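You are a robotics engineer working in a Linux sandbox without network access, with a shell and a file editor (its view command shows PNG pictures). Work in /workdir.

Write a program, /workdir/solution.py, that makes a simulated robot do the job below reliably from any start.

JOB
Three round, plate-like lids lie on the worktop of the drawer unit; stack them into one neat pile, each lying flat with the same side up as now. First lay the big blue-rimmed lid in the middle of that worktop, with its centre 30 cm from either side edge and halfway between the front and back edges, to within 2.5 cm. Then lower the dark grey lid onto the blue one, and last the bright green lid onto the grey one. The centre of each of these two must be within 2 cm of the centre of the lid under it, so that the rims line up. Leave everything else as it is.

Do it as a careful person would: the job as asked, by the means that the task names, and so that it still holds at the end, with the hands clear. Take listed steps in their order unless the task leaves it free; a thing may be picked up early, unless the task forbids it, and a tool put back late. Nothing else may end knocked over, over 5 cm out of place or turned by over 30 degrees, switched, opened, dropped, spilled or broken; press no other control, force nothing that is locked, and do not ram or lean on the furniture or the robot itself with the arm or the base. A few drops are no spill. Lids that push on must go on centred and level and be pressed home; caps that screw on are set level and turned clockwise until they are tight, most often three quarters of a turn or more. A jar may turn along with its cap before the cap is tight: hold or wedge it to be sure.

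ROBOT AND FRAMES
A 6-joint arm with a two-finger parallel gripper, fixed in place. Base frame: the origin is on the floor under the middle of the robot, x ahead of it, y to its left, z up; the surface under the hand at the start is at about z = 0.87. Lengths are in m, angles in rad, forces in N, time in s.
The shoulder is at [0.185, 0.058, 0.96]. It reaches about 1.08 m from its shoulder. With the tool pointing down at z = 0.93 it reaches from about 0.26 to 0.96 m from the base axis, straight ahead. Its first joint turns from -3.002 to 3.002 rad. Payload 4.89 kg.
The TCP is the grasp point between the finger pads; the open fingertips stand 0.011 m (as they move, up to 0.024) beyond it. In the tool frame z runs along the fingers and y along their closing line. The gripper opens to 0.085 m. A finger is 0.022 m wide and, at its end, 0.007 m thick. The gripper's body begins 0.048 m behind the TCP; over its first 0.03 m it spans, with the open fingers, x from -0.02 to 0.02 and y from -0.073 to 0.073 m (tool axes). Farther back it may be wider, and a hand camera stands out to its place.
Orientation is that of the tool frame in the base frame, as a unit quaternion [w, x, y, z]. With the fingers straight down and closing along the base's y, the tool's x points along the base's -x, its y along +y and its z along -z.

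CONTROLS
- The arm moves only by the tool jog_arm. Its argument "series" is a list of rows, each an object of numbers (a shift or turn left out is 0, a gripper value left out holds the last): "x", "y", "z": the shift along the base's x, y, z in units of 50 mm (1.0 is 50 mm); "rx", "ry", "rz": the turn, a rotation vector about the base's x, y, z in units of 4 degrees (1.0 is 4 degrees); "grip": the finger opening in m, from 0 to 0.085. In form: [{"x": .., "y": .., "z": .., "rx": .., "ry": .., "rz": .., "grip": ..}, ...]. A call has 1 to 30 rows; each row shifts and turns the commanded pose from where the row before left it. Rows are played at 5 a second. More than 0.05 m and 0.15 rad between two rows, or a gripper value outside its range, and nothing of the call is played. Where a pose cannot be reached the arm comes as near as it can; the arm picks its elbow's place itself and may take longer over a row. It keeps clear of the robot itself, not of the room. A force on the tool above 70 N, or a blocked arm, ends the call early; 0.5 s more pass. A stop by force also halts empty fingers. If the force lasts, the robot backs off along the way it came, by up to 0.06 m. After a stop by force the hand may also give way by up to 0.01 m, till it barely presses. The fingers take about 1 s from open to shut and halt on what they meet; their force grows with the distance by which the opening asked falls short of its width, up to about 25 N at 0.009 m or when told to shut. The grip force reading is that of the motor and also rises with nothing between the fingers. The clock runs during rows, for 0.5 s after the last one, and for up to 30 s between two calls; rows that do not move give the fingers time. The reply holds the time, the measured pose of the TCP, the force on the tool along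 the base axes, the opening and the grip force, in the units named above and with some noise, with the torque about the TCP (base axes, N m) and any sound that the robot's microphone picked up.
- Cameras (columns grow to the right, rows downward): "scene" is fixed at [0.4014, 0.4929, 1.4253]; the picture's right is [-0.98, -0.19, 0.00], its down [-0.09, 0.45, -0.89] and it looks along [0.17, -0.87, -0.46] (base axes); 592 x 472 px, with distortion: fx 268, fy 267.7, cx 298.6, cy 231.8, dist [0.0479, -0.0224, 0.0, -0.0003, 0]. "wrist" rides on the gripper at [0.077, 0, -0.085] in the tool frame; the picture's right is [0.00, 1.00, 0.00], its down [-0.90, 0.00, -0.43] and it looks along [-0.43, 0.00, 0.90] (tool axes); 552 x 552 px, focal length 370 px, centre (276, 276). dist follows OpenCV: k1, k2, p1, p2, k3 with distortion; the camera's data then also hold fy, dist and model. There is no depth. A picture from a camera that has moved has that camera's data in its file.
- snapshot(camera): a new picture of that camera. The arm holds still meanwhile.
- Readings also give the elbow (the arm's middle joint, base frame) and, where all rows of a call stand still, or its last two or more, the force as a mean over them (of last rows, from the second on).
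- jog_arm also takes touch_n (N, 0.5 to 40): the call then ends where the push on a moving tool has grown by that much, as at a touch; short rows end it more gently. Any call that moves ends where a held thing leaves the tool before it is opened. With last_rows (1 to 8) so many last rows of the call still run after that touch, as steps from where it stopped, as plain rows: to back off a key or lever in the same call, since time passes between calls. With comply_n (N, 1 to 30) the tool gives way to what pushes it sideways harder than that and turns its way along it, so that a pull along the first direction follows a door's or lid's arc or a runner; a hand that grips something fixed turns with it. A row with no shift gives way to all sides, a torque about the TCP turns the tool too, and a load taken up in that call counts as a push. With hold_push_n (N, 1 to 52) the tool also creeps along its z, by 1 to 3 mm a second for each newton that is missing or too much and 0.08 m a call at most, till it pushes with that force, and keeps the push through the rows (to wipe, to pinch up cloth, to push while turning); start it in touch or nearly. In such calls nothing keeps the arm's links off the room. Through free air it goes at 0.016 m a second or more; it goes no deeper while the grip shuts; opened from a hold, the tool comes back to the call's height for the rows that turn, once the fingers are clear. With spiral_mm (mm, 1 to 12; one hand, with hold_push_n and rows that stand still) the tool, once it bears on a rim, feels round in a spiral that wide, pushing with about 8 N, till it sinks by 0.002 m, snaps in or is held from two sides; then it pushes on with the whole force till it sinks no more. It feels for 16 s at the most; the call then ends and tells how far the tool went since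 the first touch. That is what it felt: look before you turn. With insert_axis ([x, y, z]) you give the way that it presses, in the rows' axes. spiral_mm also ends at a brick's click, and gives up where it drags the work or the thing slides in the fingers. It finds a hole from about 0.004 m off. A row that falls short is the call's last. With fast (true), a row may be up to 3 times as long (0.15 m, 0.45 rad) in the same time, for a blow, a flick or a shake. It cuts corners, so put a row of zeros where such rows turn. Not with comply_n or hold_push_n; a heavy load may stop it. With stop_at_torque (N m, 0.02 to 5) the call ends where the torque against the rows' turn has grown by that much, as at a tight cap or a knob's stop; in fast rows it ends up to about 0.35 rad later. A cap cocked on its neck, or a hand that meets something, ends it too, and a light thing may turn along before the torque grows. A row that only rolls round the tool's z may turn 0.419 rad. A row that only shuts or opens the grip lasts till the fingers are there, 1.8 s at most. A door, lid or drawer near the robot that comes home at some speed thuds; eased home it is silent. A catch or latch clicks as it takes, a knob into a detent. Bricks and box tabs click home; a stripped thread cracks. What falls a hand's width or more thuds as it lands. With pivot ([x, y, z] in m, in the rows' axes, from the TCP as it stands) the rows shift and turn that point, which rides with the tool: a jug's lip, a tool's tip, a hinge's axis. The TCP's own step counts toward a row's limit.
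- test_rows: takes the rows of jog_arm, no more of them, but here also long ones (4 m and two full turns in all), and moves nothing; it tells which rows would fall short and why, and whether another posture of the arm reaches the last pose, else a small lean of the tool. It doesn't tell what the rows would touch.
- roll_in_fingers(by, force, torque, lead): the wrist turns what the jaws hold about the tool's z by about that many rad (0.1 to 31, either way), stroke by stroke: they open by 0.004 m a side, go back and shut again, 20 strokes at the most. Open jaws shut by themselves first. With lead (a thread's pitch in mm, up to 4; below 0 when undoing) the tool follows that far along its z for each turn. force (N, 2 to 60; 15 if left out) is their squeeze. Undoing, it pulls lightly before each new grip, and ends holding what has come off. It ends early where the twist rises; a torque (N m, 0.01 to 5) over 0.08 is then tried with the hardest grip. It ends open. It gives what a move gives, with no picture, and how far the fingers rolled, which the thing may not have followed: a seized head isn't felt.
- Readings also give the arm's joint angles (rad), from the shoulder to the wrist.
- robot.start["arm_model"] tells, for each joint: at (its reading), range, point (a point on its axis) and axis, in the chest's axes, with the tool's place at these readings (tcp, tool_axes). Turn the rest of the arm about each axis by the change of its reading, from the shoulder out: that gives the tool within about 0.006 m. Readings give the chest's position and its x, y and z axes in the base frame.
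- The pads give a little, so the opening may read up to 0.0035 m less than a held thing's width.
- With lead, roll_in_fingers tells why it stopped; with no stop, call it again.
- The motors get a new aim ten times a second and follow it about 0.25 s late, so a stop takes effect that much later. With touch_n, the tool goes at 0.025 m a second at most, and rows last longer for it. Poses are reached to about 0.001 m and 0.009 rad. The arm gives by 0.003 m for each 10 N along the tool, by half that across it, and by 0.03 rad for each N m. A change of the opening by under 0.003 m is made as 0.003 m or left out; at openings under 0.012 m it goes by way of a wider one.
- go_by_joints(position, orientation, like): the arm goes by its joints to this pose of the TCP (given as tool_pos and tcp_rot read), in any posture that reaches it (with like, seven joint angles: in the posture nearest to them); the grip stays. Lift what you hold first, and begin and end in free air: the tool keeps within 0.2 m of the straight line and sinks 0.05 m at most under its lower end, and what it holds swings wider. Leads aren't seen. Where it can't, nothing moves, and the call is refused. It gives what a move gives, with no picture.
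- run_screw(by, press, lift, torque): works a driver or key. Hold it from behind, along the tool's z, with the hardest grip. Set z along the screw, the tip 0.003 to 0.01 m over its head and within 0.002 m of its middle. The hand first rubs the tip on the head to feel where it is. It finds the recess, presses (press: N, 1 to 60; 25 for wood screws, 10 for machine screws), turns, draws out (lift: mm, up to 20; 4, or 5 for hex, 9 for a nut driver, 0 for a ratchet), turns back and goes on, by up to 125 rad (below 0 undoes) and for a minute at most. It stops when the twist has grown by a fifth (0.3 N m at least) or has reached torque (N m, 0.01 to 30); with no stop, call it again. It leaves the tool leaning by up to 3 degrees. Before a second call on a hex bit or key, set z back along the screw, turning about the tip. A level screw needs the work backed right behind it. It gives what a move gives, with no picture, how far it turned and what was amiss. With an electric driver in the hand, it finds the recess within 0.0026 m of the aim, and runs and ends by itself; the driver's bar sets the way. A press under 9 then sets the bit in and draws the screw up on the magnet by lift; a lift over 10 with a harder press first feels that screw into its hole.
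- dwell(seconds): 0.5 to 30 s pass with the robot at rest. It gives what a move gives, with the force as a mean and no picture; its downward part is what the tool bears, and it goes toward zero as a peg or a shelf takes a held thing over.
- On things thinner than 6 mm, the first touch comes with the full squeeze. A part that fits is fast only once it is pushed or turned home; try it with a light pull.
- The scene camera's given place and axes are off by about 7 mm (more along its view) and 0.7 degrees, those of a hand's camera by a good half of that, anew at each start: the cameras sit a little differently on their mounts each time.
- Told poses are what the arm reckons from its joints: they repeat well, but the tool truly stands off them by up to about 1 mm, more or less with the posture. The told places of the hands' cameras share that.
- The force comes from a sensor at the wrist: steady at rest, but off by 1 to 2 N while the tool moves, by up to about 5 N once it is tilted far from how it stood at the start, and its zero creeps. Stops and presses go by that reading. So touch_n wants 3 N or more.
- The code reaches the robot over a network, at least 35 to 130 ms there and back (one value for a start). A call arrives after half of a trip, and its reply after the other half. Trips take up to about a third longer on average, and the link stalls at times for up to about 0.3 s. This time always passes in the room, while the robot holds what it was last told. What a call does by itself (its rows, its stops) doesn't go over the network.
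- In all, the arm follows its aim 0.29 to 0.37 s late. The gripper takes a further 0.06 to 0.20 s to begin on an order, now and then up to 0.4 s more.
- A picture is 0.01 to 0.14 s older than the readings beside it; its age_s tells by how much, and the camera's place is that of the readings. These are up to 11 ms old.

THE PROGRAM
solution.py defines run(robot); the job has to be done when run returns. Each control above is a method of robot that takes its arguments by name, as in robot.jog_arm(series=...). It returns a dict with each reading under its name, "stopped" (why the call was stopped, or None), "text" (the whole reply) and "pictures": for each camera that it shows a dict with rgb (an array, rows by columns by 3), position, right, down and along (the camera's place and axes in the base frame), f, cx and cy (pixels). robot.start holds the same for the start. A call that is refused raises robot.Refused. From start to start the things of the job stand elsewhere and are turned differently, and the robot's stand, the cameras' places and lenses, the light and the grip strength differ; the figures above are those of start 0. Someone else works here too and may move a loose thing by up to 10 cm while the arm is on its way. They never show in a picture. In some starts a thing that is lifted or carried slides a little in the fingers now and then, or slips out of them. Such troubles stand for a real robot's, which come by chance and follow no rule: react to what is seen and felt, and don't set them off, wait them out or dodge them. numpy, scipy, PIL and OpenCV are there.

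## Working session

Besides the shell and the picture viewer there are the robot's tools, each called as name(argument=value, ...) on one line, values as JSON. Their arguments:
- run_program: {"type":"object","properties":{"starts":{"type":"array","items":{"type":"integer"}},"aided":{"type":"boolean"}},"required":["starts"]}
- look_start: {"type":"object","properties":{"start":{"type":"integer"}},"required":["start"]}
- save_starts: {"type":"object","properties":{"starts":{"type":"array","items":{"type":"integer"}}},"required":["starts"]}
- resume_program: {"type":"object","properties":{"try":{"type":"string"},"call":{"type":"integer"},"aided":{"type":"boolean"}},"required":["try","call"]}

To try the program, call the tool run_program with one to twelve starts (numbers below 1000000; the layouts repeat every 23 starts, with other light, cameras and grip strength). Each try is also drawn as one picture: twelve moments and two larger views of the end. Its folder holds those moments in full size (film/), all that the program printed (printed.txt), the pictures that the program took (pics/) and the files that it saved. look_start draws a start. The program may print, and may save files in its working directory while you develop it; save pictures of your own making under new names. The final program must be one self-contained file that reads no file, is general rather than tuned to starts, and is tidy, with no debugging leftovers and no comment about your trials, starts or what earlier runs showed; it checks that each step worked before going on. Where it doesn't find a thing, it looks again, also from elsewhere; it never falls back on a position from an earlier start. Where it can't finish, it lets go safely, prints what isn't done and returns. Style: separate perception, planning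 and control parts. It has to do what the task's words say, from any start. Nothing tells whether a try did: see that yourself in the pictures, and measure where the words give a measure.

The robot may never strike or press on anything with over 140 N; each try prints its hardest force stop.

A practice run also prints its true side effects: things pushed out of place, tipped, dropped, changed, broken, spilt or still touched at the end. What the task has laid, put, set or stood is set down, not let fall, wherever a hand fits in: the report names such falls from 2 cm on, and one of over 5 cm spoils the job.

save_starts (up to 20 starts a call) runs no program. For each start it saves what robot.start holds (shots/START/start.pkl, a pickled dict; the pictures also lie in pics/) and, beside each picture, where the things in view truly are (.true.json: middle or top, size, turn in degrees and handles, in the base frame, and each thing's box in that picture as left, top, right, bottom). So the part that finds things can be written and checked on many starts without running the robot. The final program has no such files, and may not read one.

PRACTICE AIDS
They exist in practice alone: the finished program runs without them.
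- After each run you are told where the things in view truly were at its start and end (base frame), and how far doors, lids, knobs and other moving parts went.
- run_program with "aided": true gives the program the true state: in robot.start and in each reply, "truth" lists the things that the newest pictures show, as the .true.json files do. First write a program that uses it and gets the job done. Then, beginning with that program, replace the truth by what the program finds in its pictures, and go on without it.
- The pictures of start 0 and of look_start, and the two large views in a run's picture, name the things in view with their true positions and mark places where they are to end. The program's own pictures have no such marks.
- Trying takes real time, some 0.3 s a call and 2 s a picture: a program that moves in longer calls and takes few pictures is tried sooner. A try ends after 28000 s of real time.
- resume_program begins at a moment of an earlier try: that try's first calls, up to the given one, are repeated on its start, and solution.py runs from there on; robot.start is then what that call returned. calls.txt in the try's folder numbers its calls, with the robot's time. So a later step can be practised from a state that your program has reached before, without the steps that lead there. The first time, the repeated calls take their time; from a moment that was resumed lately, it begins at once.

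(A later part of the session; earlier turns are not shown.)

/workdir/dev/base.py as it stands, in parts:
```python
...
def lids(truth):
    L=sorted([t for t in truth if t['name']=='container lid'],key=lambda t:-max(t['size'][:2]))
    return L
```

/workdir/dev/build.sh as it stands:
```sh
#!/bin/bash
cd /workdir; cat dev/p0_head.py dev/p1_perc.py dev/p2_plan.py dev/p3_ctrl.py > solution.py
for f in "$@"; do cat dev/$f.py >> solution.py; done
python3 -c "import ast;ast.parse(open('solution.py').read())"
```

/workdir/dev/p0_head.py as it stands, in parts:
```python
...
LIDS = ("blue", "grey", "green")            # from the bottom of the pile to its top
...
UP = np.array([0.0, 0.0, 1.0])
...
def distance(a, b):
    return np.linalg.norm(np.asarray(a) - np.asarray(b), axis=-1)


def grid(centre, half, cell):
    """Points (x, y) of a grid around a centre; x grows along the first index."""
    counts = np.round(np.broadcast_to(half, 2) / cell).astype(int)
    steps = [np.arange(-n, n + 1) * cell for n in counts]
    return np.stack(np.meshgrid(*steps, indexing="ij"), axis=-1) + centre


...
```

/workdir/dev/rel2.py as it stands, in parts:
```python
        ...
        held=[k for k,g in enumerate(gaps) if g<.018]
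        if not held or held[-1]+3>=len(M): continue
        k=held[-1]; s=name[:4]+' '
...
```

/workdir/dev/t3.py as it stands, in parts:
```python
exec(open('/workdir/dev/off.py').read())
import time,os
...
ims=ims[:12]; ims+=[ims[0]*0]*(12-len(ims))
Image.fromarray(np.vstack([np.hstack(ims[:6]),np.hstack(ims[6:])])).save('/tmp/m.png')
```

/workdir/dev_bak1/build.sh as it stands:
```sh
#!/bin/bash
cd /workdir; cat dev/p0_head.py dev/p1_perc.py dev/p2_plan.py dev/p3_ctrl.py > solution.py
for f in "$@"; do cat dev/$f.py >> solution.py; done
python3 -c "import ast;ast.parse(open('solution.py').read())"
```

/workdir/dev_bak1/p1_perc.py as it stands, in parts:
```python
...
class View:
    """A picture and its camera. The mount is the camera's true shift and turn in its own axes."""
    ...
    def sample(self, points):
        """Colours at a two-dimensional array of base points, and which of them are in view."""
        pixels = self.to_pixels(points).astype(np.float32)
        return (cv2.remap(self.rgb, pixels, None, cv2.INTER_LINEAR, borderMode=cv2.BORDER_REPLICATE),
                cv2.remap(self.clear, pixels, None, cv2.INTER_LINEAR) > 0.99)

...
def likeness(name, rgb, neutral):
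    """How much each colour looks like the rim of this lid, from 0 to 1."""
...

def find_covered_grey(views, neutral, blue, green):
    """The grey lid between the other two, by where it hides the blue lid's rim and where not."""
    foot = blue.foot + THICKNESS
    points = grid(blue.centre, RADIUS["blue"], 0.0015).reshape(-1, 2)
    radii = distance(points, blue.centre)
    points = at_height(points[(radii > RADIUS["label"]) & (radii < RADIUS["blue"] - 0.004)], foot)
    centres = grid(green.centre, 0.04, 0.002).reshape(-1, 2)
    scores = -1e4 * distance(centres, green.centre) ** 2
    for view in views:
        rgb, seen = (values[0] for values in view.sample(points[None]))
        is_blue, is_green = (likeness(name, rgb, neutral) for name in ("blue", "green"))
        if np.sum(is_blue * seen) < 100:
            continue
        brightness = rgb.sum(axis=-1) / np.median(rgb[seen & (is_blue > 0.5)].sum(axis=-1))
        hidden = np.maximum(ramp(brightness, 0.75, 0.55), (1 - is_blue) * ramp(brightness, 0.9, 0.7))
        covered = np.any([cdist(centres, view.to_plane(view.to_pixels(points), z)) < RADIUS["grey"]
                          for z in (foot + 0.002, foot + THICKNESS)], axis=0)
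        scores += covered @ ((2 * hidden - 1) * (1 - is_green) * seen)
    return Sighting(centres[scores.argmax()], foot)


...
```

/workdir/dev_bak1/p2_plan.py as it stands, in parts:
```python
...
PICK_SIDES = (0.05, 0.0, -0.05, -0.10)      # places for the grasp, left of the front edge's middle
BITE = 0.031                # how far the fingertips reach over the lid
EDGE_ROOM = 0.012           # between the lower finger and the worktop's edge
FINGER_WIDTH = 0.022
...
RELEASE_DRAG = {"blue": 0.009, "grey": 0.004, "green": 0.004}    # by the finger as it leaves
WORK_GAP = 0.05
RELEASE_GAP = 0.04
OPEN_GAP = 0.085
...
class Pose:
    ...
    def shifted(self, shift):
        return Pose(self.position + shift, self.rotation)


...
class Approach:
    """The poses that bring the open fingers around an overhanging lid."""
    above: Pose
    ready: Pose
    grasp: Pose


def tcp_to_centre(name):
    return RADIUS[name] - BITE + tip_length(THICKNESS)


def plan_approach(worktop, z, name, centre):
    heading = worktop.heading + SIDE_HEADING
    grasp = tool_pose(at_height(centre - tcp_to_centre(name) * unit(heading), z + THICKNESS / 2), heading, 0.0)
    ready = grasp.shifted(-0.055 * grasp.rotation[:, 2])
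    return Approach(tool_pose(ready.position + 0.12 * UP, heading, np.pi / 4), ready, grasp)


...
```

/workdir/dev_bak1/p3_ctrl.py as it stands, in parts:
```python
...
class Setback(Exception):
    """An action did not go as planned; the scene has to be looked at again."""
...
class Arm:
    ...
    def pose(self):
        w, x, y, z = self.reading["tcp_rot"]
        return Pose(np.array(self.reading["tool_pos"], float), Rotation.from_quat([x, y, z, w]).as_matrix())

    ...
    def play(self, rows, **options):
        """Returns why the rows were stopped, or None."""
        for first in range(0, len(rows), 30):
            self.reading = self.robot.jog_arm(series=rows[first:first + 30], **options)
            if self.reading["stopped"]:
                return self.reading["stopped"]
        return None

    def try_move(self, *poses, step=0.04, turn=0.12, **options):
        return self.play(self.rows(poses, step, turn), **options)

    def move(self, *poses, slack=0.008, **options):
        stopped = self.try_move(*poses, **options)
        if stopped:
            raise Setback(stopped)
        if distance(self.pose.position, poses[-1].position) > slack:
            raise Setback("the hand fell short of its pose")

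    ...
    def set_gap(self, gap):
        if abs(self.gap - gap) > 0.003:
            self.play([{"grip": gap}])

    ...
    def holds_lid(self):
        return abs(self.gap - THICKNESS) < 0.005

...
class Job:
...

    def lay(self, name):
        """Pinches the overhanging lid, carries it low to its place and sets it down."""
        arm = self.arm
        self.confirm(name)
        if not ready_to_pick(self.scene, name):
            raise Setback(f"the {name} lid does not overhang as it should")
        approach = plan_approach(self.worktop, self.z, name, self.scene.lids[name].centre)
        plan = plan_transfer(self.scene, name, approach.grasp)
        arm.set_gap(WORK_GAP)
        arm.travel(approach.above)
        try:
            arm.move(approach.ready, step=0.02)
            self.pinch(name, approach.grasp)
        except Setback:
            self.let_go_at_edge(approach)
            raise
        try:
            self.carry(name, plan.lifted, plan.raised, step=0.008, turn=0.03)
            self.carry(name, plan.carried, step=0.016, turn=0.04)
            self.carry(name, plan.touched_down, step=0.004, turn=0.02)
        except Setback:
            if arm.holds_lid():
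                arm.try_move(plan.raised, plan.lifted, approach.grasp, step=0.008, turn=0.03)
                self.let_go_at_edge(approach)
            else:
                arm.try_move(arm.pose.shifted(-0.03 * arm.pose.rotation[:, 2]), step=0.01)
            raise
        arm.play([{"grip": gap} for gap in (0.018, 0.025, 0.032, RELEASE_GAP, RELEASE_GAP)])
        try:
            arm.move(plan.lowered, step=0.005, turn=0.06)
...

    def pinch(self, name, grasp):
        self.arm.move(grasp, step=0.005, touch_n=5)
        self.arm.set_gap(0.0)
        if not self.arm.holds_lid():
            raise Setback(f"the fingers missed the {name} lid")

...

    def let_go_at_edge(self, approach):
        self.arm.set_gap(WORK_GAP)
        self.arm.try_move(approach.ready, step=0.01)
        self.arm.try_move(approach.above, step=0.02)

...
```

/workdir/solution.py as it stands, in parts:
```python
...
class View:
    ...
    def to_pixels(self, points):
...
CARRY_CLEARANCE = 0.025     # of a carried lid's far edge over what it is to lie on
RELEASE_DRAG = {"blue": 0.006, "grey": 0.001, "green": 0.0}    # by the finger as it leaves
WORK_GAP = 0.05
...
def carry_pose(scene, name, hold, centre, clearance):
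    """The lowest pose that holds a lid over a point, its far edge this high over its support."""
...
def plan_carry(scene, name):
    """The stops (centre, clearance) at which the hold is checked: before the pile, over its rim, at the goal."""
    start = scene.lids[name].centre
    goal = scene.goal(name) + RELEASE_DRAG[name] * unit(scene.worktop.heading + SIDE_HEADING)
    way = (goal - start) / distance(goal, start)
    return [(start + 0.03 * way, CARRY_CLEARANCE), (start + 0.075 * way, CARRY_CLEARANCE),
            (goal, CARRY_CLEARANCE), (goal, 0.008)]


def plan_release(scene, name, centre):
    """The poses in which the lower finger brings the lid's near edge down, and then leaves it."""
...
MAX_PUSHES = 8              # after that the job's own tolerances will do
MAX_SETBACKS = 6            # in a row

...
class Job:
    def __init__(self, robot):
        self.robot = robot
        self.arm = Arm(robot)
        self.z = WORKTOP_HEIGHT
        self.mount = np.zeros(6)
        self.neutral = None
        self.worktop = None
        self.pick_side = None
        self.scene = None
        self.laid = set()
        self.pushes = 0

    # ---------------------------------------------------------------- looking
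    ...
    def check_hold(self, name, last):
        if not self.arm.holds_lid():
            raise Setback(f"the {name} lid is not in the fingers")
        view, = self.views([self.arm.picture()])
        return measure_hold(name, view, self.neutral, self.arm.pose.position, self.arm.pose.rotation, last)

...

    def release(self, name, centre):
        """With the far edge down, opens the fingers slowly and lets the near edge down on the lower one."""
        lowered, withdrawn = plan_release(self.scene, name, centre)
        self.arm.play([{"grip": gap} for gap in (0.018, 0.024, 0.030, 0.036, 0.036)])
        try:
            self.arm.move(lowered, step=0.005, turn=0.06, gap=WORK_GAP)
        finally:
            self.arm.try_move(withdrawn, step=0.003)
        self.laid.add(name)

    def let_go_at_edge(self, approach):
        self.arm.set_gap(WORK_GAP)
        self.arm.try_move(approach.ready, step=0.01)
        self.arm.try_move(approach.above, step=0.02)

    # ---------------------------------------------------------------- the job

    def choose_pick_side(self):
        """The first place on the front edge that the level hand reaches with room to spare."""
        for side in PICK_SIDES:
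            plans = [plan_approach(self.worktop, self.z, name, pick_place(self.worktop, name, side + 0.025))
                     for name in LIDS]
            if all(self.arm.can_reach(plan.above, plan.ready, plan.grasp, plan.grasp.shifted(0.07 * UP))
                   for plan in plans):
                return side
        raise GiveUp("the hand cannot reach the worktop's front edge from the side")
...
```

```bash
cd /workdir && awk '/^lay the blue/,0' runs/019_start2/log.txt | head -42 | cut -c1-230 | sed 's/0\./\./g'
```

```text
lay the blue lid
   . 105.0 [ .314 -.428  1.02 ] .0504 [.1, .3, .0]  [.315, -.429, .876]t0 [.419, -.669, .876]t0 [.735, -.22, .876]t0
   . 107.9 [ .178 -.524  .997] .0504 [1.6, -.3, -.7]  [.315, -.429, .876]t0 [.419, -.669, .876]t0 [.735, -.22, .876]t0
   . 11.1 [ .18  -.523  .877] .0504 [1.3, -2.4, -.7]  [.315, -.429, .876]t0 [.419, -.669, .876]t0 [.735, -.22, .876]t0
   . 113.0 [ .223 -.492  .878] .0504 [1.0, -2.1, -.5]  [.315, -.429, .876]t0 [.419, -.669, .876]t0 [.735, -.22, .876]t0
   . 114.7 [ .223 -.492  .878] .0127 [1.0, -1.9, 1.5]  [.315, -.429, .877]t0 [.419, -.669, .876]t0 [.735, -.22, .876]t0
  hold blue 114.7 est 2 0 1.5 true -1 -1 1.1
   . 117.2 [ .254 -.491  .937] .0133 [1.1, -2.3, -1.8]  [.345, -.429, .92]t9 [.419, -.669, .876]t0 [.735, -.22, .876]t0
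  hold blue 117.2 est -2 0 1.5 true -1 -1 1.9
   . 119.2 [ .302 -.488  .936] .0133 [.6, -1.9, -1.5]  [.393, -.426, .919]t9 [.419, -.669, .876]t0 [.735, -.22, .876]t0
  hold blue 119.2 est -1 -0 1.5 true -1 -1 1.8
   . 123.2 [ .466 -.487  .936] .012 [.8, -1.6, -1.2]  [.547, -.431, .907]t15 [.419, -.669, .876]t0 [.735, -.22, .876]t0
  hold blue 123.2 est -8 -0 8.2 true -9 -0 9.6
   . 125.3 [ .475 -.481  .939] .012 [.9, -1.9, -1.2]  [.556, -.424, .912]t14 [.419, -.669, .876]t0 [.735, -.22, .876]t0
  hold blue 125.3 est -8 -0 7.5 true -10 -0 9.3
   . 126.9 [ .476 -.48   .934] .0123 [-.2, -3.3, 1.5]  [.557, -.424, .906]t15 [.419, -.669, .876]t0 [.735, -.22, .876]t0
   . 129.1 [ .476 -.479  .934] .036 [1.1, -2.4, -1.1]  [.557, -.425, .9]t12 [.419, -.669, .876]t0 [.735, -.22, .876]t0
   . 132.9 [ .471 -.483  .912] .0497 [1.1, -.4, .1]  [.538, -.429, .895]t9 [.419, -.669, .876]t0 [.735, -.22, .876]t0
   . 137.4 [ .427 -.516  .912] .0497 [1.4, .1, -.6]  [.493, -.459, .895]t9 [.419, -.669, .876]t0 [.735, -.22, .876]t0
   . 138.8 [ .427 -.515  1.   ] .0497 [1.2, -.4, -.8]  [.481, -.467, .938]t32 [.419, -.669, .876]t0 [.735, -.22, .876]t0
   . 14.3 [ .427 -.515  1.   ] .0852 [1.2, -.5, -1.1]  [.466, -.478, .936]t31 [.419, -.669, .876]t0 [.735, -.22, .876]t0
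   . 143.3 [ .309 -.299  1.221] .0852 [-.8, .2, -.7]  [.437, -.313, .876]t180 [.419, -.669, .876]t0 [.735, -.22, .876]t0
   . 145.6 [ .309 -.559  1.219] .0852 [-.2, .7, -.1]  [.437, -.313, .876]t180 [.419, -.669, .876]t0 [.735, -.22, .876]t0
   . 148.1 [ .53  -.428  1.071] .0852 [-.1, .2, -.4]  [.437, -.313, .876]t180 [.419, -.669, .876]t0 [.735, -.22, .876]t0
  survey t 148.1 z .8706 blue[ .436 -.311]L0s.89 grey[ .419 -.67 ]L0s.95 green[ .738 -.218]L0s1.00 clutter 23 [ .825 -.689] [.437, -.313, .876]t180 [.419, -.669, .876]t0 [.735, -.22, .876]t0
   . 15.2 [ .435 -.311  1.021] .0852 [-.2, .1, -.3]  [.437, -.313, .876]t180 [.419, -.669, .876]t0 [.735, -.22, .876]t0
  confirm [ .435 -.31 ] .76
slide the blue lid
   . 151.7 [ .435 -.311  1.021] .0504 [.1, .1, -.3]  [.437, -.313, .876]t180 [.419, -.669, .876]t0 [.735, -.22, .876]t0
   . 153.4 [ .434 -.31   .919] .0504 [-.5, .3, .0]  [.437, -.313, .876]t180 [.419, -.669, .876]t0 [.735, -.22, .876]t0
   . 156.7 [ .435 -.31   .896] .0504 [.0, .1, .0]  [.437, -.313, .876]t180 [.419, -.669, .876]t0 [.735, -.22, .876]t0
setback: the fingers did not meet the blue lid
   . 158.1 [ .435 -.31   1.   ] .0504 [.1, .6, -.4]  [.437, -.313, .876]t180 [.419, -.669, .876]t0 [.735, -.22, .876]t0
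   . 159.6 [ .435 -.31   1.   ] .0852 [.1, .0, -.4]  [.437, -.313, .876]t180 [.419, -.669, .876]t0 [.735, -.22, .876]t0
   . 161.8 [ .309 -.298  1.22 ] .0852 [.0, .1, -.9]  [.437, -.313, .876]t180 [.419, -.669, .876]t0 [.735, -.22, .876]t0
   . 164.1 [ .309 -.559  1.22 ] .0852 [-.6, -.1, -.3]  [.437, -.313, .876]t180 [.419, -.669, .876]t0 [.735, -.22, .876]t0
   . 166.7 [ .529 -.428  1.071] .0852 [-.4, .1, -.1]  [.437, -.313, .876]t180 [.419, -.669, .876]t0 [.735, -.22, .876]t0
  survey t 166.7 z .8706 blue[ .435 -.31 ]L0s.89 grey[ .419 -.67 ]L0s.96 green[ .737 -.217]L0s1.00 clutter 21 [ .825 -.69 ] [.437, -.313, .876]t180 [.419, -.669, .876]t0 [.735, -.22, .876]t0
   . 168.7 [ .435 -.311  1.021] .0852 [-.3, .0, .0]  [.437, -.313, .876]t180 [.419, -.669, .876]t0 [.735, -.22, .876]t0
  confirm [ .435 -.31 ] .75
slide the blue lid
   . 17.4 [ .435 -.311  1.021] .0504 [.0, -.1, -.2]  [.437, -.313, .876]t180 [.419, -.669, .876]t0 [.735, -.22, .876]t0
```

View /workdir/runs/019_start2/film.png

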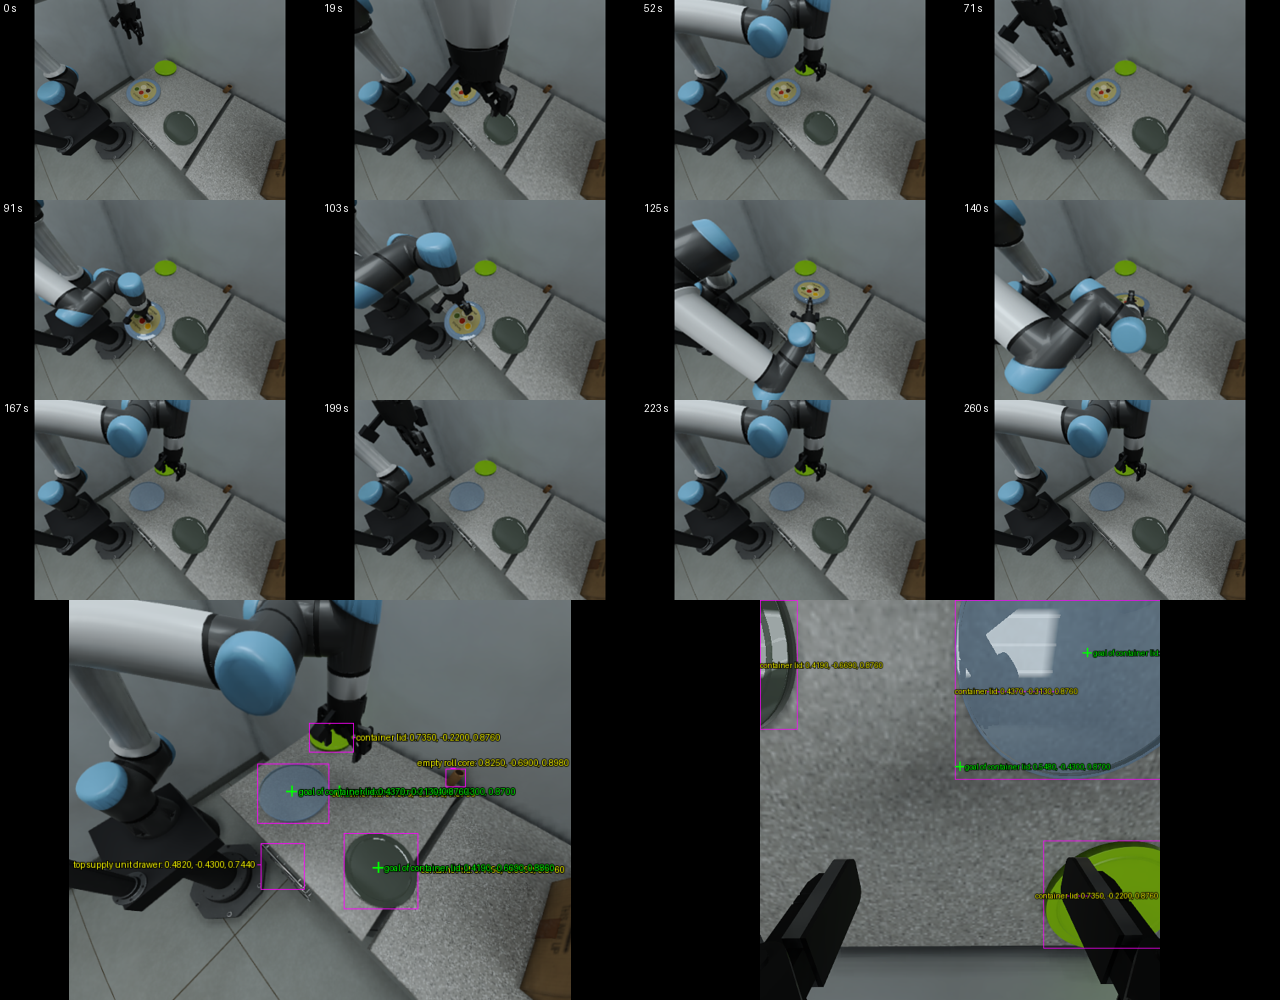

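```bash
cd /workdir && python3 - <<'E'
def sub(s,a,b,new):
    i=s.index(a); j=s.index(b,i) if b else len(s)
    return s[:i]+new+s[j:]
s=open('dev/p1_perc.py').read()
s=s.replace('def find_covered_grey','''def lies_on_finger(name, view, neutral, tcp, tool, gap):
    """Whether the lid shows just above the pad of the lower finger."""
    patch = grid((0.008 - gap / 2, 0.0), (0.004, 0.008), 0.001)
    rgb, _ = view.sample(tcp + patch @ tool[:, 1:].T)
    return likeness(name, cv2.GaussianBlur(rgb, (0, 0), 1.0), neutral).mean() > 0.4


def find_covered_grey''')
open('dev/p1_perc.py','w').write(s)
s=open('dev/p2_plan.py').read()
s=s.replace('BITE = 0.031                # how far the fingertips reach over the lid\n','''BITE = 0.026                # how far the fingertips reach over the lid
MAX_BITE = 0.035            # any deeper, and the lid's skirt can catch behind the lower pad
''')
s=s.replace("            (goal, CARRY_CLEARANCE), (goal, 0.008)]","            (goal, CARRY_CLEARANCE), (goal, 0.008), (goal, -0.001)]")
s=s.replace('''def plan_approach''','''def bite(name, hold):
    return BITE + tcp_to_centre(name) - hold.ahead


def plan_approach''')
open('dev/p2_plan.py','w').write(s)
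s=open('dev/p3_ctrl.py').read()
s=sub(s,'    def lay(self','    def pinch','''    def lay(self, name):
        """Pinches the overhanging lid, carries it low to its place and sets it down."""
        arm = self.arm
        approach = plan_approach(self.worktop, self.z, name, self.scene.lids[name].centre)
        stops = plan_carry(self.scene, name)
        hold, passed = self.pinch(name, approach), []
        self.grips[name] += 1
        try:
            for stop in stops:
                here = carry_pose(self.scene, name, hold, *passed[-1]) if passed else approach.lifted
                arm.move(here, carry_pose(self.scene, name, hold, *stop), step=0.012, turn=0.03)
                passed.append(stop)
                hold = self.check_hold(name, hold)
            if bite(name, hold) > MAX_BITE and self.grips[name] <= MAX_REGRIPS:
                raise Setback(f"the {name} lid has slid too deep into the fingers")
            self.release(name, stops[-1][0])
        except Setback:
            self.take_back(approach, [carry_pose(self.scene, name, hold, *stop) for stop in reversed(passed)])
            raise
        self.laid.add(name)

''')
s=sub(s,'    def release(self','    def let_go_at_edge','''    def release(self, name, centre):
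        """With the far edge down, opens the fingers slowly and lets the near edge down on the lower one."""
        arm, touched_down = self.arm, self.arm.pose
        lowered, withdrawn = plan_release(self.scene, name, centre)
        arm.play([{"grip": gap} for gap in (0.018, 0.024, 0.030, RELEASE_GAP, RELEASE_GAP)])
        arm.try_move(lowered, step=0.005, turn=0.06, gap=WORK_GAP)
        arm.try_move(withdrawn, step=0.003)
        picture, hand = arm.picture()
        if lies_on_finger(name, View(picture, self.mount), self.neutral, *hand):
            arm.move(lowered, step=0.005)
            arm.move(touched_down, step=0.005, turn=0.06, gap=RELEASE_GAP)
            arm.set_gap(0.0)
            raise Setback(f"the {name} lid did not come off the finger")

    def take_back(self, approach, way):
        """Lays a lid that is still held back on the worktop's edge; else only draws the hand away."""
        arm = self.arm
        if arm.holds_lid():
            arm.try_move(*way, approach.lifted, approach.grasp, step=0.008, turn=0.03)
        if distance(arm.pose.position, approach.grasp.position) < 0.01:
            self.let_go_at_edge(approach)
        else:
            arm.try_move(arm.pose.shifted(-0.03 * arm.pose.rotation[:, 2]), step=0.01)

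''')
s=s.replace("MAX_SETBACKS = 6 ","MAX_REGRIPS = 3             # of one lid, for a deep bite alone\nMAX_SETBACKS = 6 ")
s=s.replace("        self.pushes = 0\n","        self.grips = dict.fromkeys(LIDS, 0)\n        self.pushes = 0\n")
open('dev/p3_ctrl.py','w').write(s)
s=open('dev/p2_plan.py').read()
s=s.replace("WORK_GAP = 0.05\n","RELEASE_GAP = 0.036\nWORK_GAP = 0.05\n")
s=s.replace("    grasp: Pose\n","    grasp: Pose\n    lifted: Pose\n").replace("np.pi / 4), ready, grasp)","np.pi / 4), ready, grasp,\n                    grasp.shifted(0.015 * UP))")
open('dev/p2_plan.py','w').write(s)
open('dev/dbg.py','a').write('''_lof=lies_on_finger
def lies_on_finger(name, view, neutral, tcp, tool, gap):
    r=_lof(name, view, neutral, tcp, tool, gap)
    import pickle,os; k=len([f for f in os.listdir('.') if f.startswith('fin')]); pickle.dump((name,view.picture,view.position,view.axes,neutral,tcp,tool,gap),open(f'fin{k}.pkl','wb'))
    print('  on finger',k,name,r); return r
''')
open('dev/deep.py','w').write('''
# ---- test: first grip of each lid is 15 mm too deep and is released anyway
MAX_REGRIPS=0
_act=Job.act
def _a(self,kind,name,goal):
    global BITE
    BITE=0.042 if self.grips[name]==0 else 0.026
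    _act(self,kind,name,goal)
Job.act=_a
''')
E
dev/build.sh dbg deep verbose
```

```text
(no output)
```

run_program(starts=[0,3], aided=true)

```text
start 0: the program ran to its end; ended at 443 s after 281 calls; force stops 0; side effects: none; picture: runs/020_start0/film.png
truly, at the start (base frame, m): container lid middle [0.483, -0.27, 0.876], turned 90.0 degrees; supply unit worktop top [0.598, -0.43, 0.87], turned -90.0 degrees; container lid middle [0.453, -0.61, 0.876], turned 90.0 degrees; container lid middle [0.773, -0.22, 0.876], turned 90.0 degrees
truly, at the end (base frame, m): container lid middle [0.6, -0.428, 0.876], turned 91.0 degrees; supply unit worktop top [0.598, -0.43, 0.87], turned -90.0 degrees; container lid middle [0.599, -0.429, 0.889], turned 92.0 degrees; container lid middle [0.587, -0.437, 0.902], turned 90.0 degrees; top supply unit drawer middle [0.532, -0.43, 0.744], slid to 0.0 (shut 0.0, open 0.445); empty roll core middle [0.863, -0.69, 0.898], turned 90.0 degrees
truly, parts that move: top supply unit drawer slides from 0 (shut) to 445 (open) mm: 0 at the start, 0 to 0 on the way, 0 at the end; cardboard box left flap turns from -90 (shut) to 60 (open) degrees: 7 at the start, 7 to 7 on the way, 7 at the end; second supply unit drawer slides from 0 (shut) to 445 (open) mm: 0 at the start, 0 to 0 on the way, 0 at the end; third supply unit drawer slides from 0 (shut) to 445 (open) mm: 0 at the start, 0 to 0 on the way, 0 at the end
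slide grey | slide blue | lay blue | setback: blue did not come off finger | slide blue | lay blue | slide grey | lay grey | push grey | slide green | lay green | blue 1 mm | grey 2 mm | green 13 mm

start 3: the program ran to its end; ended at 524 s after 341 calls; force stops 0; side effects: none; picture: runs/020_start3/film.png
truly, at the start (base frame, m): container lid middle [0.406, -0.27, 0.876], turned 90.0 degrees; supply unit worktop top [0.598, -0.43, 0.87], turned -90.0 degrees; container lid middle [0.376, -0.61, 0.876], turned 90.0 degrees; container lid middle [0.696, -0.22, 0.876], turned 90.0 degrees
truly, at the end (base frame, m): container lid middle [0.605, -0.424, 0.876], turned 91.0 degrees; supply unit worktop top [0.598, -0.43, 0.87], turned -90.0 degrees; container lid middle [0.605, -0.425, 0.889], turned 92.0 degrees; container lid middle [0.597, -0.432, 0.902], turned 91.0 degrees; top supply unit drawer middle [0.532, -0.43, 0.744], slid to 0.0 (shut 0.0, open 0.445); empty roll core middle [0.786, -0.69, 0.898], turned 90.0 degrees
truly, parts that move: top supply unit drawer slides from 0 (shut) to 445 (open) mm: 0 at the start, 0 to 0 on the way, 0 at the end; second supply unit drawer slides from 0 (shut) to 445 (open) mm: 0 at the start, 0 to 0 on the way, 0 at the end; third supply unit drawer slides from 0 (shut) to 445 (open) mm: 0 at the start, 0 to 0 on the way, 0 at the end
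slide grey | slide blue | lay blue | setback: blue did not come off finger | slide blue | lay blue | slide grey | lay grey | setback: grey did not come off finger | push grey | slide green | lay green | setback: green did not come off finger | slide green | lay green | blue 9 mm | grey 2 mm | green 10 mm
```

```bash
cd /workdir && python3 dev/rel2.py 020; grep -h -B2 "on finger" runs/020_start*/log.txt | cut -c1-200 | sed 's/0\./\./g'
```

```text
   . 139.4 [ .522 -.484  .913] .0483 [4.2, -.3, 1.2]  [.595, -.433, .895]t9 [.405, -.67, .876]t0 [.773, -.22, .876]t0
   . 144.1 [ .476 -.516  .912] .0483 [4.9, .2, .7]  [.551, -.465, .895]t9 [.405, -.67, .876]t0 [.773, -.22, .876]t0
  on finger 0 blue True
--
   . 234.7 [ .521 -.484  .913] .0511 [4.5, -.2, .4]  [.604, -.425, .889]t6 [.405, -.67, .876]t0 [.773, -.22, .876]t0
   . 239.4 [ .478 -.514  .913] .0508 [4.4, .1, .6]  [.599, -.428, .876]t0 [.405, -.67, .876]t0 [.773, -.22, .876]t0
  on finger 1 blue False
--
   . 315.8 [ .539 -.471  .924] .05 [4.7, -.3, .6]  [.599, -.429, .876]t0 [.59, -.433, .907]t11 [.773, -.22, .876]t0
   . 32.4 [ .495 -.503  .925] .05 [5.2, .1, .8]  [.599, -.429, .876]t0 [.588, -.435, .889]t0 [.773, -.22, .876]t0
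  on finger 2 grey False
--
   . 426.6 [ .537 -.471  .938] .0511 [4.3, -.3, .4]  [.6, -.428, .876]t0 [.599, -.429, .889]t0 [.589, -.435, .919]t11
   . 431.2 [ .492 -.504  .937] .0511 [4.7, .2, 1.1]  [.6, -.428, .876]t0 [.599, -.429, .889]t0 [.587, -.437, .902]t0
  on finger 3 green False
--
   . 126.4 [ .521 -.485  .913] .0504 [-1.7, .9, 1.6]  [.592, -.433, .895]t9 [.374, -.662, .876]t0 [.696, -.22, .876]t0
   . 131.0 [ .477 -.515  .912] .0504 [-1.2, 1.3, 1.6]  [.55, -.464, .895]t9 [.374, -.662, .876]t0 [.696, -.22, .876]t0
  on finger 0 blue True
--
   . 218.0 [ .521 -.484  .911] .0488 [-1.9, .8, 1.6]  [.605, -.424, .888]t6 [.374, -.662, .876]t0 [.696, -.22, .876]t0
   . 222.5 [ .476 -.514  .914] .0488 [-1.3, .6, 1.6]  [.602, -.426, .876]t0 [.374, -.662, .876]t0 [.696, -.22, .876]t0
  on finger 1 blue False
--
   . 296.0 [ .542 -.47   .926] .0488 [-1.6, 1.0, 2.1]  [.602, -.426, .876]t0 [.592, -.433, .908]t11 [.696, -.22, .876]t0
   . 30.6 [ .496 -.5    .926] .0488 [-1.1, .6, 1.4]  [.602, -.426, .876]t0 [.572, -.447, .889]t0 [.696, -.22, .876]t0
  on finger 2 grey True
--
   . 413.6 [ .546 -.465  .938] .0508 [-1.8, 1.3, 1.4]  [.606, -.424, .876]t0 [.608, -.422, .889]t0 [.595, -.43, .92]t11
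   . 418.1 [ .502 -.497  .938] .0508 [-1.6, 1.2, 1.8]  [.606, -.424, .876]t0 [.608, -.422, .889]t0 [.553, -.463, .92]t11
  on finger 3 green True
--
   . 507.9 [ .544 -.469  .939] .0504 [-1.8, .4, 1.7]  [.605, -.424, .876]t0 [.605, -.425, .889]t0 [.606, -.425, .914]t7
   . 512.4 [ .499 -.499  .939] .0504 [-1.4, .8, 1.5]  [.605, -.424, .876]t0 [.605, -.425, .889]t0 [.597, -.432, .902]t0
  on finger 4 green FalseTraceback (most recent call last):
  File "/workdir/dev/rel2.py", line 23, in <module>
    s+=' s%2.0f F%2.0f'%(1000*(t[-1][0][:2]-base)@v,max(F)-F[0])
                               ~^^^^
IndexError: list index out of range
```

```bash
cd /workdir && cat > dev/t4.py <<'E'
exec(open('/workdir/dev/off.py').read())
import pickle
ims=[]
for f in sys.argv[1:]:
    name,pic,pos,axes,neutral,tcp,tool,gap=pickle.load(open(f,'rb'))
    v=View(pic); v.position,v.axes=pos,axes
    im=(255*(np.array(pic['rgb'])/255)**.7).astype(np.uint8).copy(); out=[]
    for c,h,col in (((0.008-gap/2,0.0),(0.004,0.008),(255,0,0)),((0.008-gap/2,-0.014),(0.004,0.005),(255,255,0))):
        patch=grid(c,h,0.001); P=tcp+patch@tool[:,1:].T; rgb,_=v.sample(P); out.append(likeness(name,cv2.GaussianBlur(rgb,(0,0),1.0),neutral).mean())
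        cv2.polylines(im,[cv2.convexHull(v.to_pixels(P).reshape(-1,2).astype(np.int32))],True,col,1)
    cv2.putText(im,'%s %.2f %.2f'%(name,*out),(100,170),0,.7,(255,0,0),2)
    ims.append(im[140:,90:460])
while len(ims)%4: ims.append(ims[0]*0)
Image.fromarray(np.vstack([np.hstack(ims[i:i+4]) for i in range(0,len(ims),4)])).save('/tmp/m.png')
E
python3 dev/t4.py runs/020_start3/fin{0,2,3,4}.pkl runs/020_start0/fin{0,1,2,3}.pkl; sed -i 's/if not held or held\[-1\]+3>=len(M): continue/if not held or held[-1]+3>=len(M) or any("setback" in x for x in L[i:j]): continue/' dev/rel2.py
```

```text
(no output)
```

View /tmp/m.png

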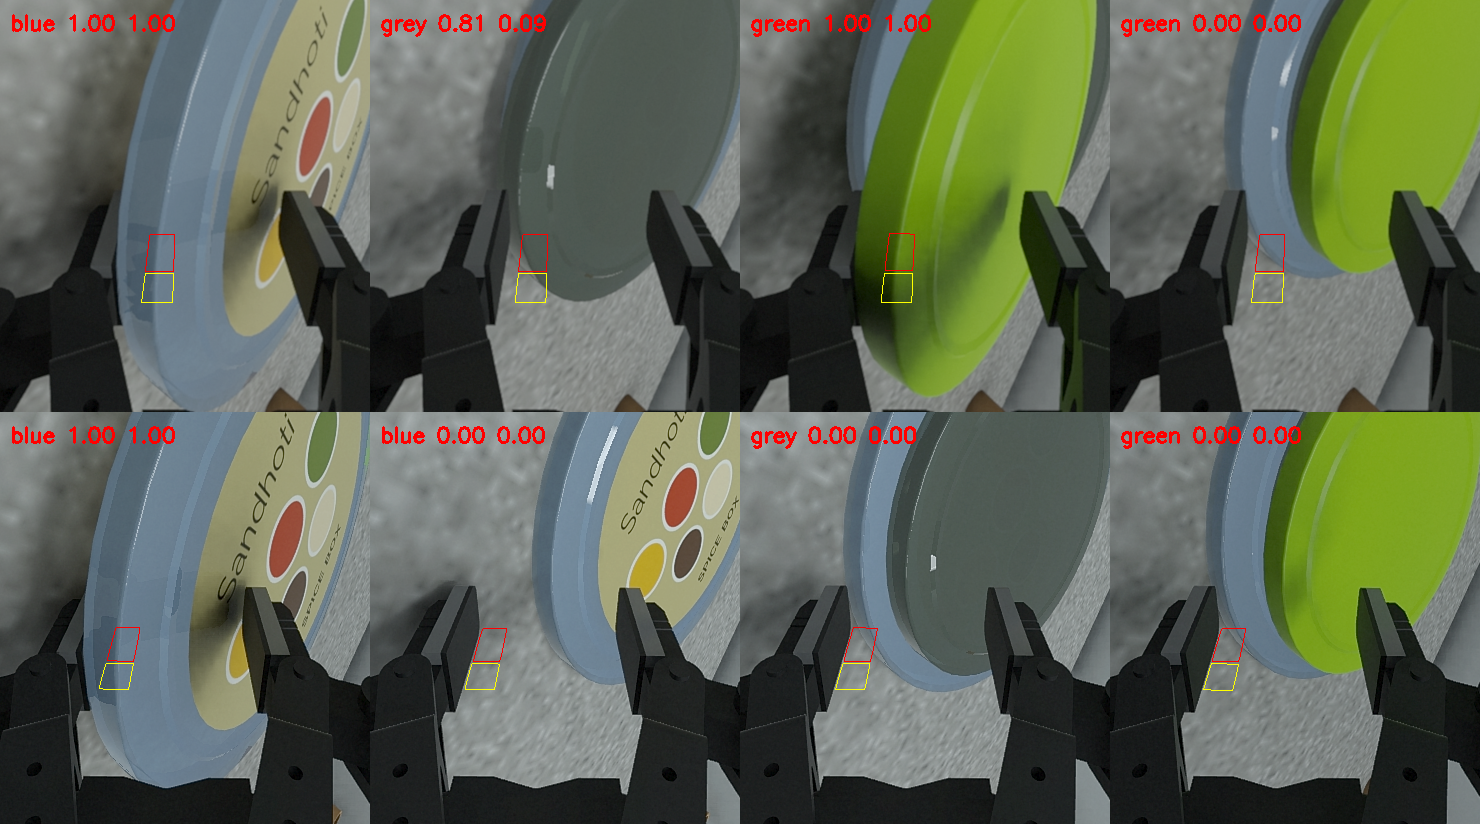

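```bash
cd /workdir && python3 - <<'E'
s=open('dev/p1_perc.py').read()
s=s.replace("grid((0.008 - gap / 2, 0.0), (0.004, 0.008), 0.001)","grid((0.008 - gap / 2, -0.016), 0.004, 0.001)")
open('dev/p1_perc.py','w').write(s)
s=open('dev/p2_plan.py').read()
s=s.replace('{"blue": 0.006, "grey": 0.001, "green": 0.0}','{"blue": 0.006, "grey": 0.002, "green": 0.002}')
open('dev/p2_plan.py','w').write(s)
open('dev/lose.py','w').write('''
# ---- test: each lid is lost once, at a share of the way
_pc=plan_carry
_state={}
def plan_carry(scene,name):
    st=_pc(scene,name)
    if name not in _state:
        k=int(abs(scene.lids['green'].centre[0])*1000+len(name)*7+LIDS.index(name))%4
        sh=LOSE[name][k]; a,b=scene.lids[name].centre,st[2][0]
        _state[name]=sh
        st=([st[0]] if sh>.15 else [])+[(a+sh*(b-a),CARRY_CLEARANCE)]
        _state['n']=len(st)+1
        print('lose',name,sh)
    return st
LOSE={'blue':[.1,.5,.3,1.],'grey':[.3,.5,.7,.85],'green':[.35,.55,.75,.9]}
_ch2=Job.check_hold
def _lose(self,name,last):
    if _state.get('n'):
        _state['n']-=1
        if not _state['n']:
            self.arm.play([{'grip':.02}]); self.arm.try_move(self.arm.pose.shifted(-.06*self.arm.pose.rotation[:,2]),step=.1,fast=True); self.arm.set_gap(0.0)
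    return _ch2(self,name,last)
Job.check_hold=_lose
''')
E
dev/build.sh dbg lose verbose
```

```text
(no output)
```

run_program(starts=[0,3,5,6,8], aided=true)

```text
start 0: the program ran to its end; ended at 1327 s after 863 calls; force stops 0; side effects: none; picture: runs/021_start0/film.png
truly, at the start (base frame, m): container lid middle [0.483, -0.27, 0.876], turned 90.0 degrees; supply unit worktop top [0.598, -0.43, 0.87], turned -90.0 degrees; container lid middle [0.453, -0.61, 0.876], turned 90.0 degrees; container lid middle [0.773, -0.22, 0.876], turned 90.0 degrees
truly, at the end (base frame, m): container lid middle [0.601, -0.43, 0.876], turned 88.0 degrees; supply unit worktop top [0.598, -0.43, 0.87], turned -90.0 degrees; container lid middle [0.604, -0.428, 0.889], turned 95.0 degrees; container lid middle [0.534, -0.418, 0.897], turned 89.0 degrees; top supply unit drawer middle [0.532, -0.43, 0.744], slid to 0.0 (shut 0.0, open 0.445); empty roll core middle [0.863, -0.69, 0.898], turned 90.0 degrees
truly, parts that move: top supply unit drawer slides from 0 (shut) to 445 (open) mm: 0 at the start, 0 to 0 on the way, 0 at the end; cardboard box left flap turns from -90 (shut) to 60 (open) degrees: 7 at the start, 7 to 7 on the way, 7 at the end; second supply unit drawer slides from 0 (shut) to 445 (open) mm: 0 at the start, 0 to 0 on the way, 0 at the end; third supply unit drawer slides from 0 (shut) to 445 (open) mm: 0 at the start, 0 to 0 on the way, 0 at the end
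slide grey | slide blue | lay blue | lose blue 1.0 | slide grey | lay grey | lose grey 0.3 | slide grey | slide blue | slide grey | lay grey | slide green | lay green | lose green 0.75 | push green | push green | push green | push green | push green | push green | push green | push green | push green | push green | push green | push green | push green | push green | push green | push green | push green | push green | push green | push green | push green | push green | push green | push green | push green | push green | push green | push green | push green | push green | push green | push green | push green | push green | not done: too many setbacks | blue 1 mm | grey 2 mm | green is NOT in place, 67 mm

start 3: the program ran to its end; ended at 1292 s after 904 calls; force stops 0; side effects: none; picture: runs/021_start3/film.png
truly, at the start (base frame, m): container lid middle [0.406, -0.27, 0.876], turned 90.0 degrees; supply unit worktop top [0.598, -0.43, 0.87], turned -90.0 degrees; container lid middle [0.376, -0.61, 0.876], turned 90.0 degrees; container lid middle [0.696, -0.22, 0.876], turned 90.0 degrees
truly, at the end (base frame, m): container lid middle [0.514, -0.557, 0.876], turned 119.0 degrees; supply unit worktop top [0.598, -0.43, 0.87], turned -90.0 degrees; container lid middle [0.355, -0.658, 0.878], turned 103.0 degrees; container lid middle [0.696, -0.22, 0.876], turned 90.0 degrees; top supply unit drawer middle [0.532, -0.43, 0.744], slid to 0.0 (shut 0.0, open 0.445); empty roll core middle [0.786, -0.69, 0.898], turned 90.0 degrees
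truly, parts that move: top supply unit drawer slides from 0 (shut) to 445 (open) mm: 0 at the start, 0 to 0 on the way, 0 at the end; second supply unit drawer slides from 0 (shut) to 445 (open) mm: 0 at the start, 0 to 0 on the way, 0 at the end; third supply unit drawer slides from 0 (shut) to 445 (open) mm: 0 at the start, 0 to 0 on the way, 0 at the end
slide grey | slide blue | lay blue | lose blue 0.1 | slide blue | slide grey | lay grey | lose grey 0.5 | slide grey | slide grey | slide grey | slide grey | slide grey | slide grey | slide grey | slide grey | slide grey | slide grey | slide grey | slide grey | slide grey | slide grey | slide grey | slide grey | slide grey | slide grey | slide grey | slide grey | slide grey | slide grey | slide grey | slide grey | slide grey | slide grey | slide grey | slide grey | slide grey | slide grey | slide grey | slide grey | slide grey | slide grey | slide grey | slide grey | slide grey | slide grey | slide grey | not done: too many setbacks | blue is NOT in place, 153 mm | grey is NOT in place, 191 mm | green is NOT in place, 559 mm

start 5: the program ran to its end; ended at 789 s after 514 calls; force stops 0; side effects: none; picture: runs/021_start5/film.png
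truly, at the start (base frame, m): container lid middle [0.491, -0.27, 0.876], turned 90.0 degrees; supply unit worktop top [0.598, -0.43, 0.87], turned -90.0 degrees; container lid middle [0.461, -0.61, 0.876], turned 90.0 degrees; container lid middle [0.781, -0.22, 0.876], turned 90.0 degrees; top supply unit drawer middle [0.532, -0.43, 0.744], slid to 0.0 (shut 0.0, open 0.445)
truly, at the end (base frame, m): container lid middle [0.594, -0.432, 0.876], turned 20.0 degrees; supply unit worktop top [0.598, -0.43, 0.87], turned -90.0 degrees; container lid middle [0.598, -0.431, 0.889], turned 7.0 degrees; container lid middle [0.601, -0.43, 0.902], turned 96.0 degrees; top supply unit drawer middle [0.532, -0.43, 0.744], slid to 0.0 (shut 0.0, open 0.445); empty roll core middle [0.871, -0.69, 0.898], turned 90.0 degrees
truly, parts that move: top supply unit drawer slides from 0 (shut) to 445 (open) mm: 0 at the start, 0 to 0 on the way, 0 at the end; second supply unit drawer slides from 0 (shut) to 445 (open) mm: 0 at the start, 0 to 0 on the way, 0 at the end; third supply unit drawer slides from 0 (shut) to 445 (open) mm: 0 at the start, 0 to 0 on the way, 0 at the end
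slide grey | slide blue | lay blue | lose blue 0.1 | slide blue | slide grey | lay grey | lose grey 0.5 | slide grey | slide grey | slide grey | slide grey | slide grey | slide blue | slide grey | lay grey | setback: grey has slid too deep into fingers | lay grey | push grey | slide green | lay green | lose green 0.55 | slide green | slide green | lay green | blue 5 mm | grey 7 mm | green 1 mm

start 6: the program ran to its end; ended at 537 s after 375 calls; force stops 0; side effects: none; picture: runs/021_start6/film.png
truly, at the start (base frame, m): container lid middle [0.42, -0.22, 0.876], turned 90.0 degrees; supply unit worktop top [0.598, -0.38, 0.87], turned -90.0 degrees; container lid middle [0.39, -0.56, 0.876], turned 90.0 degrees; container lid middle [0.71, -0.17, 0.876], turned 90.0 degrees; top supply unit drawer middle [0.532, -0.38, 0.744], slid to 0.0 (shut 0.0, open 0.445)
truly, at the end (base frame, m): container lid middle [0.603, -0.38, 0.876], turned 90.0 degrees; supply unit worktop top [0.598, -0.38, 0.87], turned -90.0 degrees; container lid middle [0.603, -0.386, 0.889], turned 91.0 degrees; container lid middle [0.612, -0.377, 0.902], turned 97.0 degrees; top supply unit drawer middle [0.532, -0.38, 0.744], slid to 0.0 (shut 0.0, open 0.445); empty roll core middle [0.8, -0.64, 0.898], turned 90.0 degrees
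truly, parts that move: top supply unit drawer slides from 0 (shut) to 445 (open) mm: 0 at the start, 0 to 0 on the way, 0 at the end; second supply unit drawer slides from 0 (shut) to 445 (open) mm: 0 at the start, 0 to 0 on the way, 0 at the end; cardboard box left flap turns from -90 (shut) to 60 (open) degrees: 7 at the start, 7 to 7 on the way, 7 at the end; third supply unit drawer slides from 0 (shut) to 445 (open) mm: 0 at the start, 0 to 0 on the way, 0 at the end
slide grey | slide blue | lay blue | lose blue 1.0 | slide grey | lay grey | lose grey 0.3 | slide grey | slide blue | slide grey | lay grey | slide green | lay green | lose green 0.55 | slide green | slide green | lay green | push green | blue 4 mm | grey 6 mm | green 10 mm

start 8: the program ran to its end; ended at 1213 s after 780 calls; force stops 0; side effects: none; picture: runs/021_start8/film.png
truly, at the start (base frame, m): container lid middle [0.415, -0.27, 0.876], turned 90.0 degrees; supply unit worktop top [0.598, -0.43, 0.87], turned -90.0 degrees; container lid middle [0.385, -0.61, 0.876], turned 90.0 degrees; container lid middle [0.705, -0.22, 0.876], turned 90.0 degrees; top supply unit drawer middle [0.532, -0.43, 0.744], slid to 0.0 (shut 0.0, open 0.445)
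truly, at the end (base frame, m): container lid middle [0.78, -0.564, 0.876], turned 58.0 degrees; supply unit worktop top [0.598, -0.43, 0.87], turned -90.0 degrees; container lid middle [0.765, -0.546, 0.889], turned 59.0 degrees; container lid middle [0.705, -0.22, 0.876], turned 90.0 degrees; top supply unit drawer middle [0.532, -0.43, 0.744], slid to 0.0 (shut 0.0, open 0.445); empty roll core middle [0.795, -0.711, 0.898], turned 94.0 degrees
truly, parts that move: top supply unit drawer slides from 0 (shut) to 445 (open) mm: 0 at the start, 0 to 0 on the way, 0 at the end; second supply unit drawer slides from 0 (shut) to 445 (open) mm: 0 at the start, 0 to 0 on the way, 0 at the end; cardboard box left flap turns from -90 (shut) to 60 (open) degrees: 7 at the start, 7 to 7 on the way, 7 at the end; third supply unit drawer slides from 0 (shut) to 445 (open) mm: 0 at the start, 0 to 0 on the way, 0 at the end
slide grey | slide blue | lay blue | lose blue 0.5 | slide blue | slide grey | lay grey | lose grey 0.7 | push grey | push blue | push grey | push blue | push grey | setback: stopped in row 5: force on tool changed by as much as was asked; commanded pose n | push blue | push grey | setback: stopped in row 5: force on tool changed by as much as was asked; commanded pose n | push blue | push grey | setback: stopped in row 30: force on tool changed by as much as was asked; commanded pose  | push blue | push grey | push blue | push grey | push blue | push grey | setback: stopped in row 6: force on tool changed by as much as was asked; commanded pose n | push blue | push grey | setback: stopped in row 4: force on tool changed by as much as was asked; commanded pose n | push blue | push grey | setback: stopped in row 4: force on tool changed by as much as was asked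; commanded pose n | push blue | push grey | setback: stopped in row 4: force on tool changed by as much as was asked; commanded pose n | push blue | push grey | push blue | push grey | push blue | push grey | slide grey | slide grey | slide grey | slide grey | setback: hand fell short of its pose | setback: hand fell short of its pose | setback: hand fell short of its pose | setback: hand fell short of its pose | setback: hand fell short of its pose | setback: hand fell short of its pose | not done: too many setbacks | blue is NOT in place, 227 mm | grey is NOT in place, 22 mm | green is NOT in place, 335 mm
```

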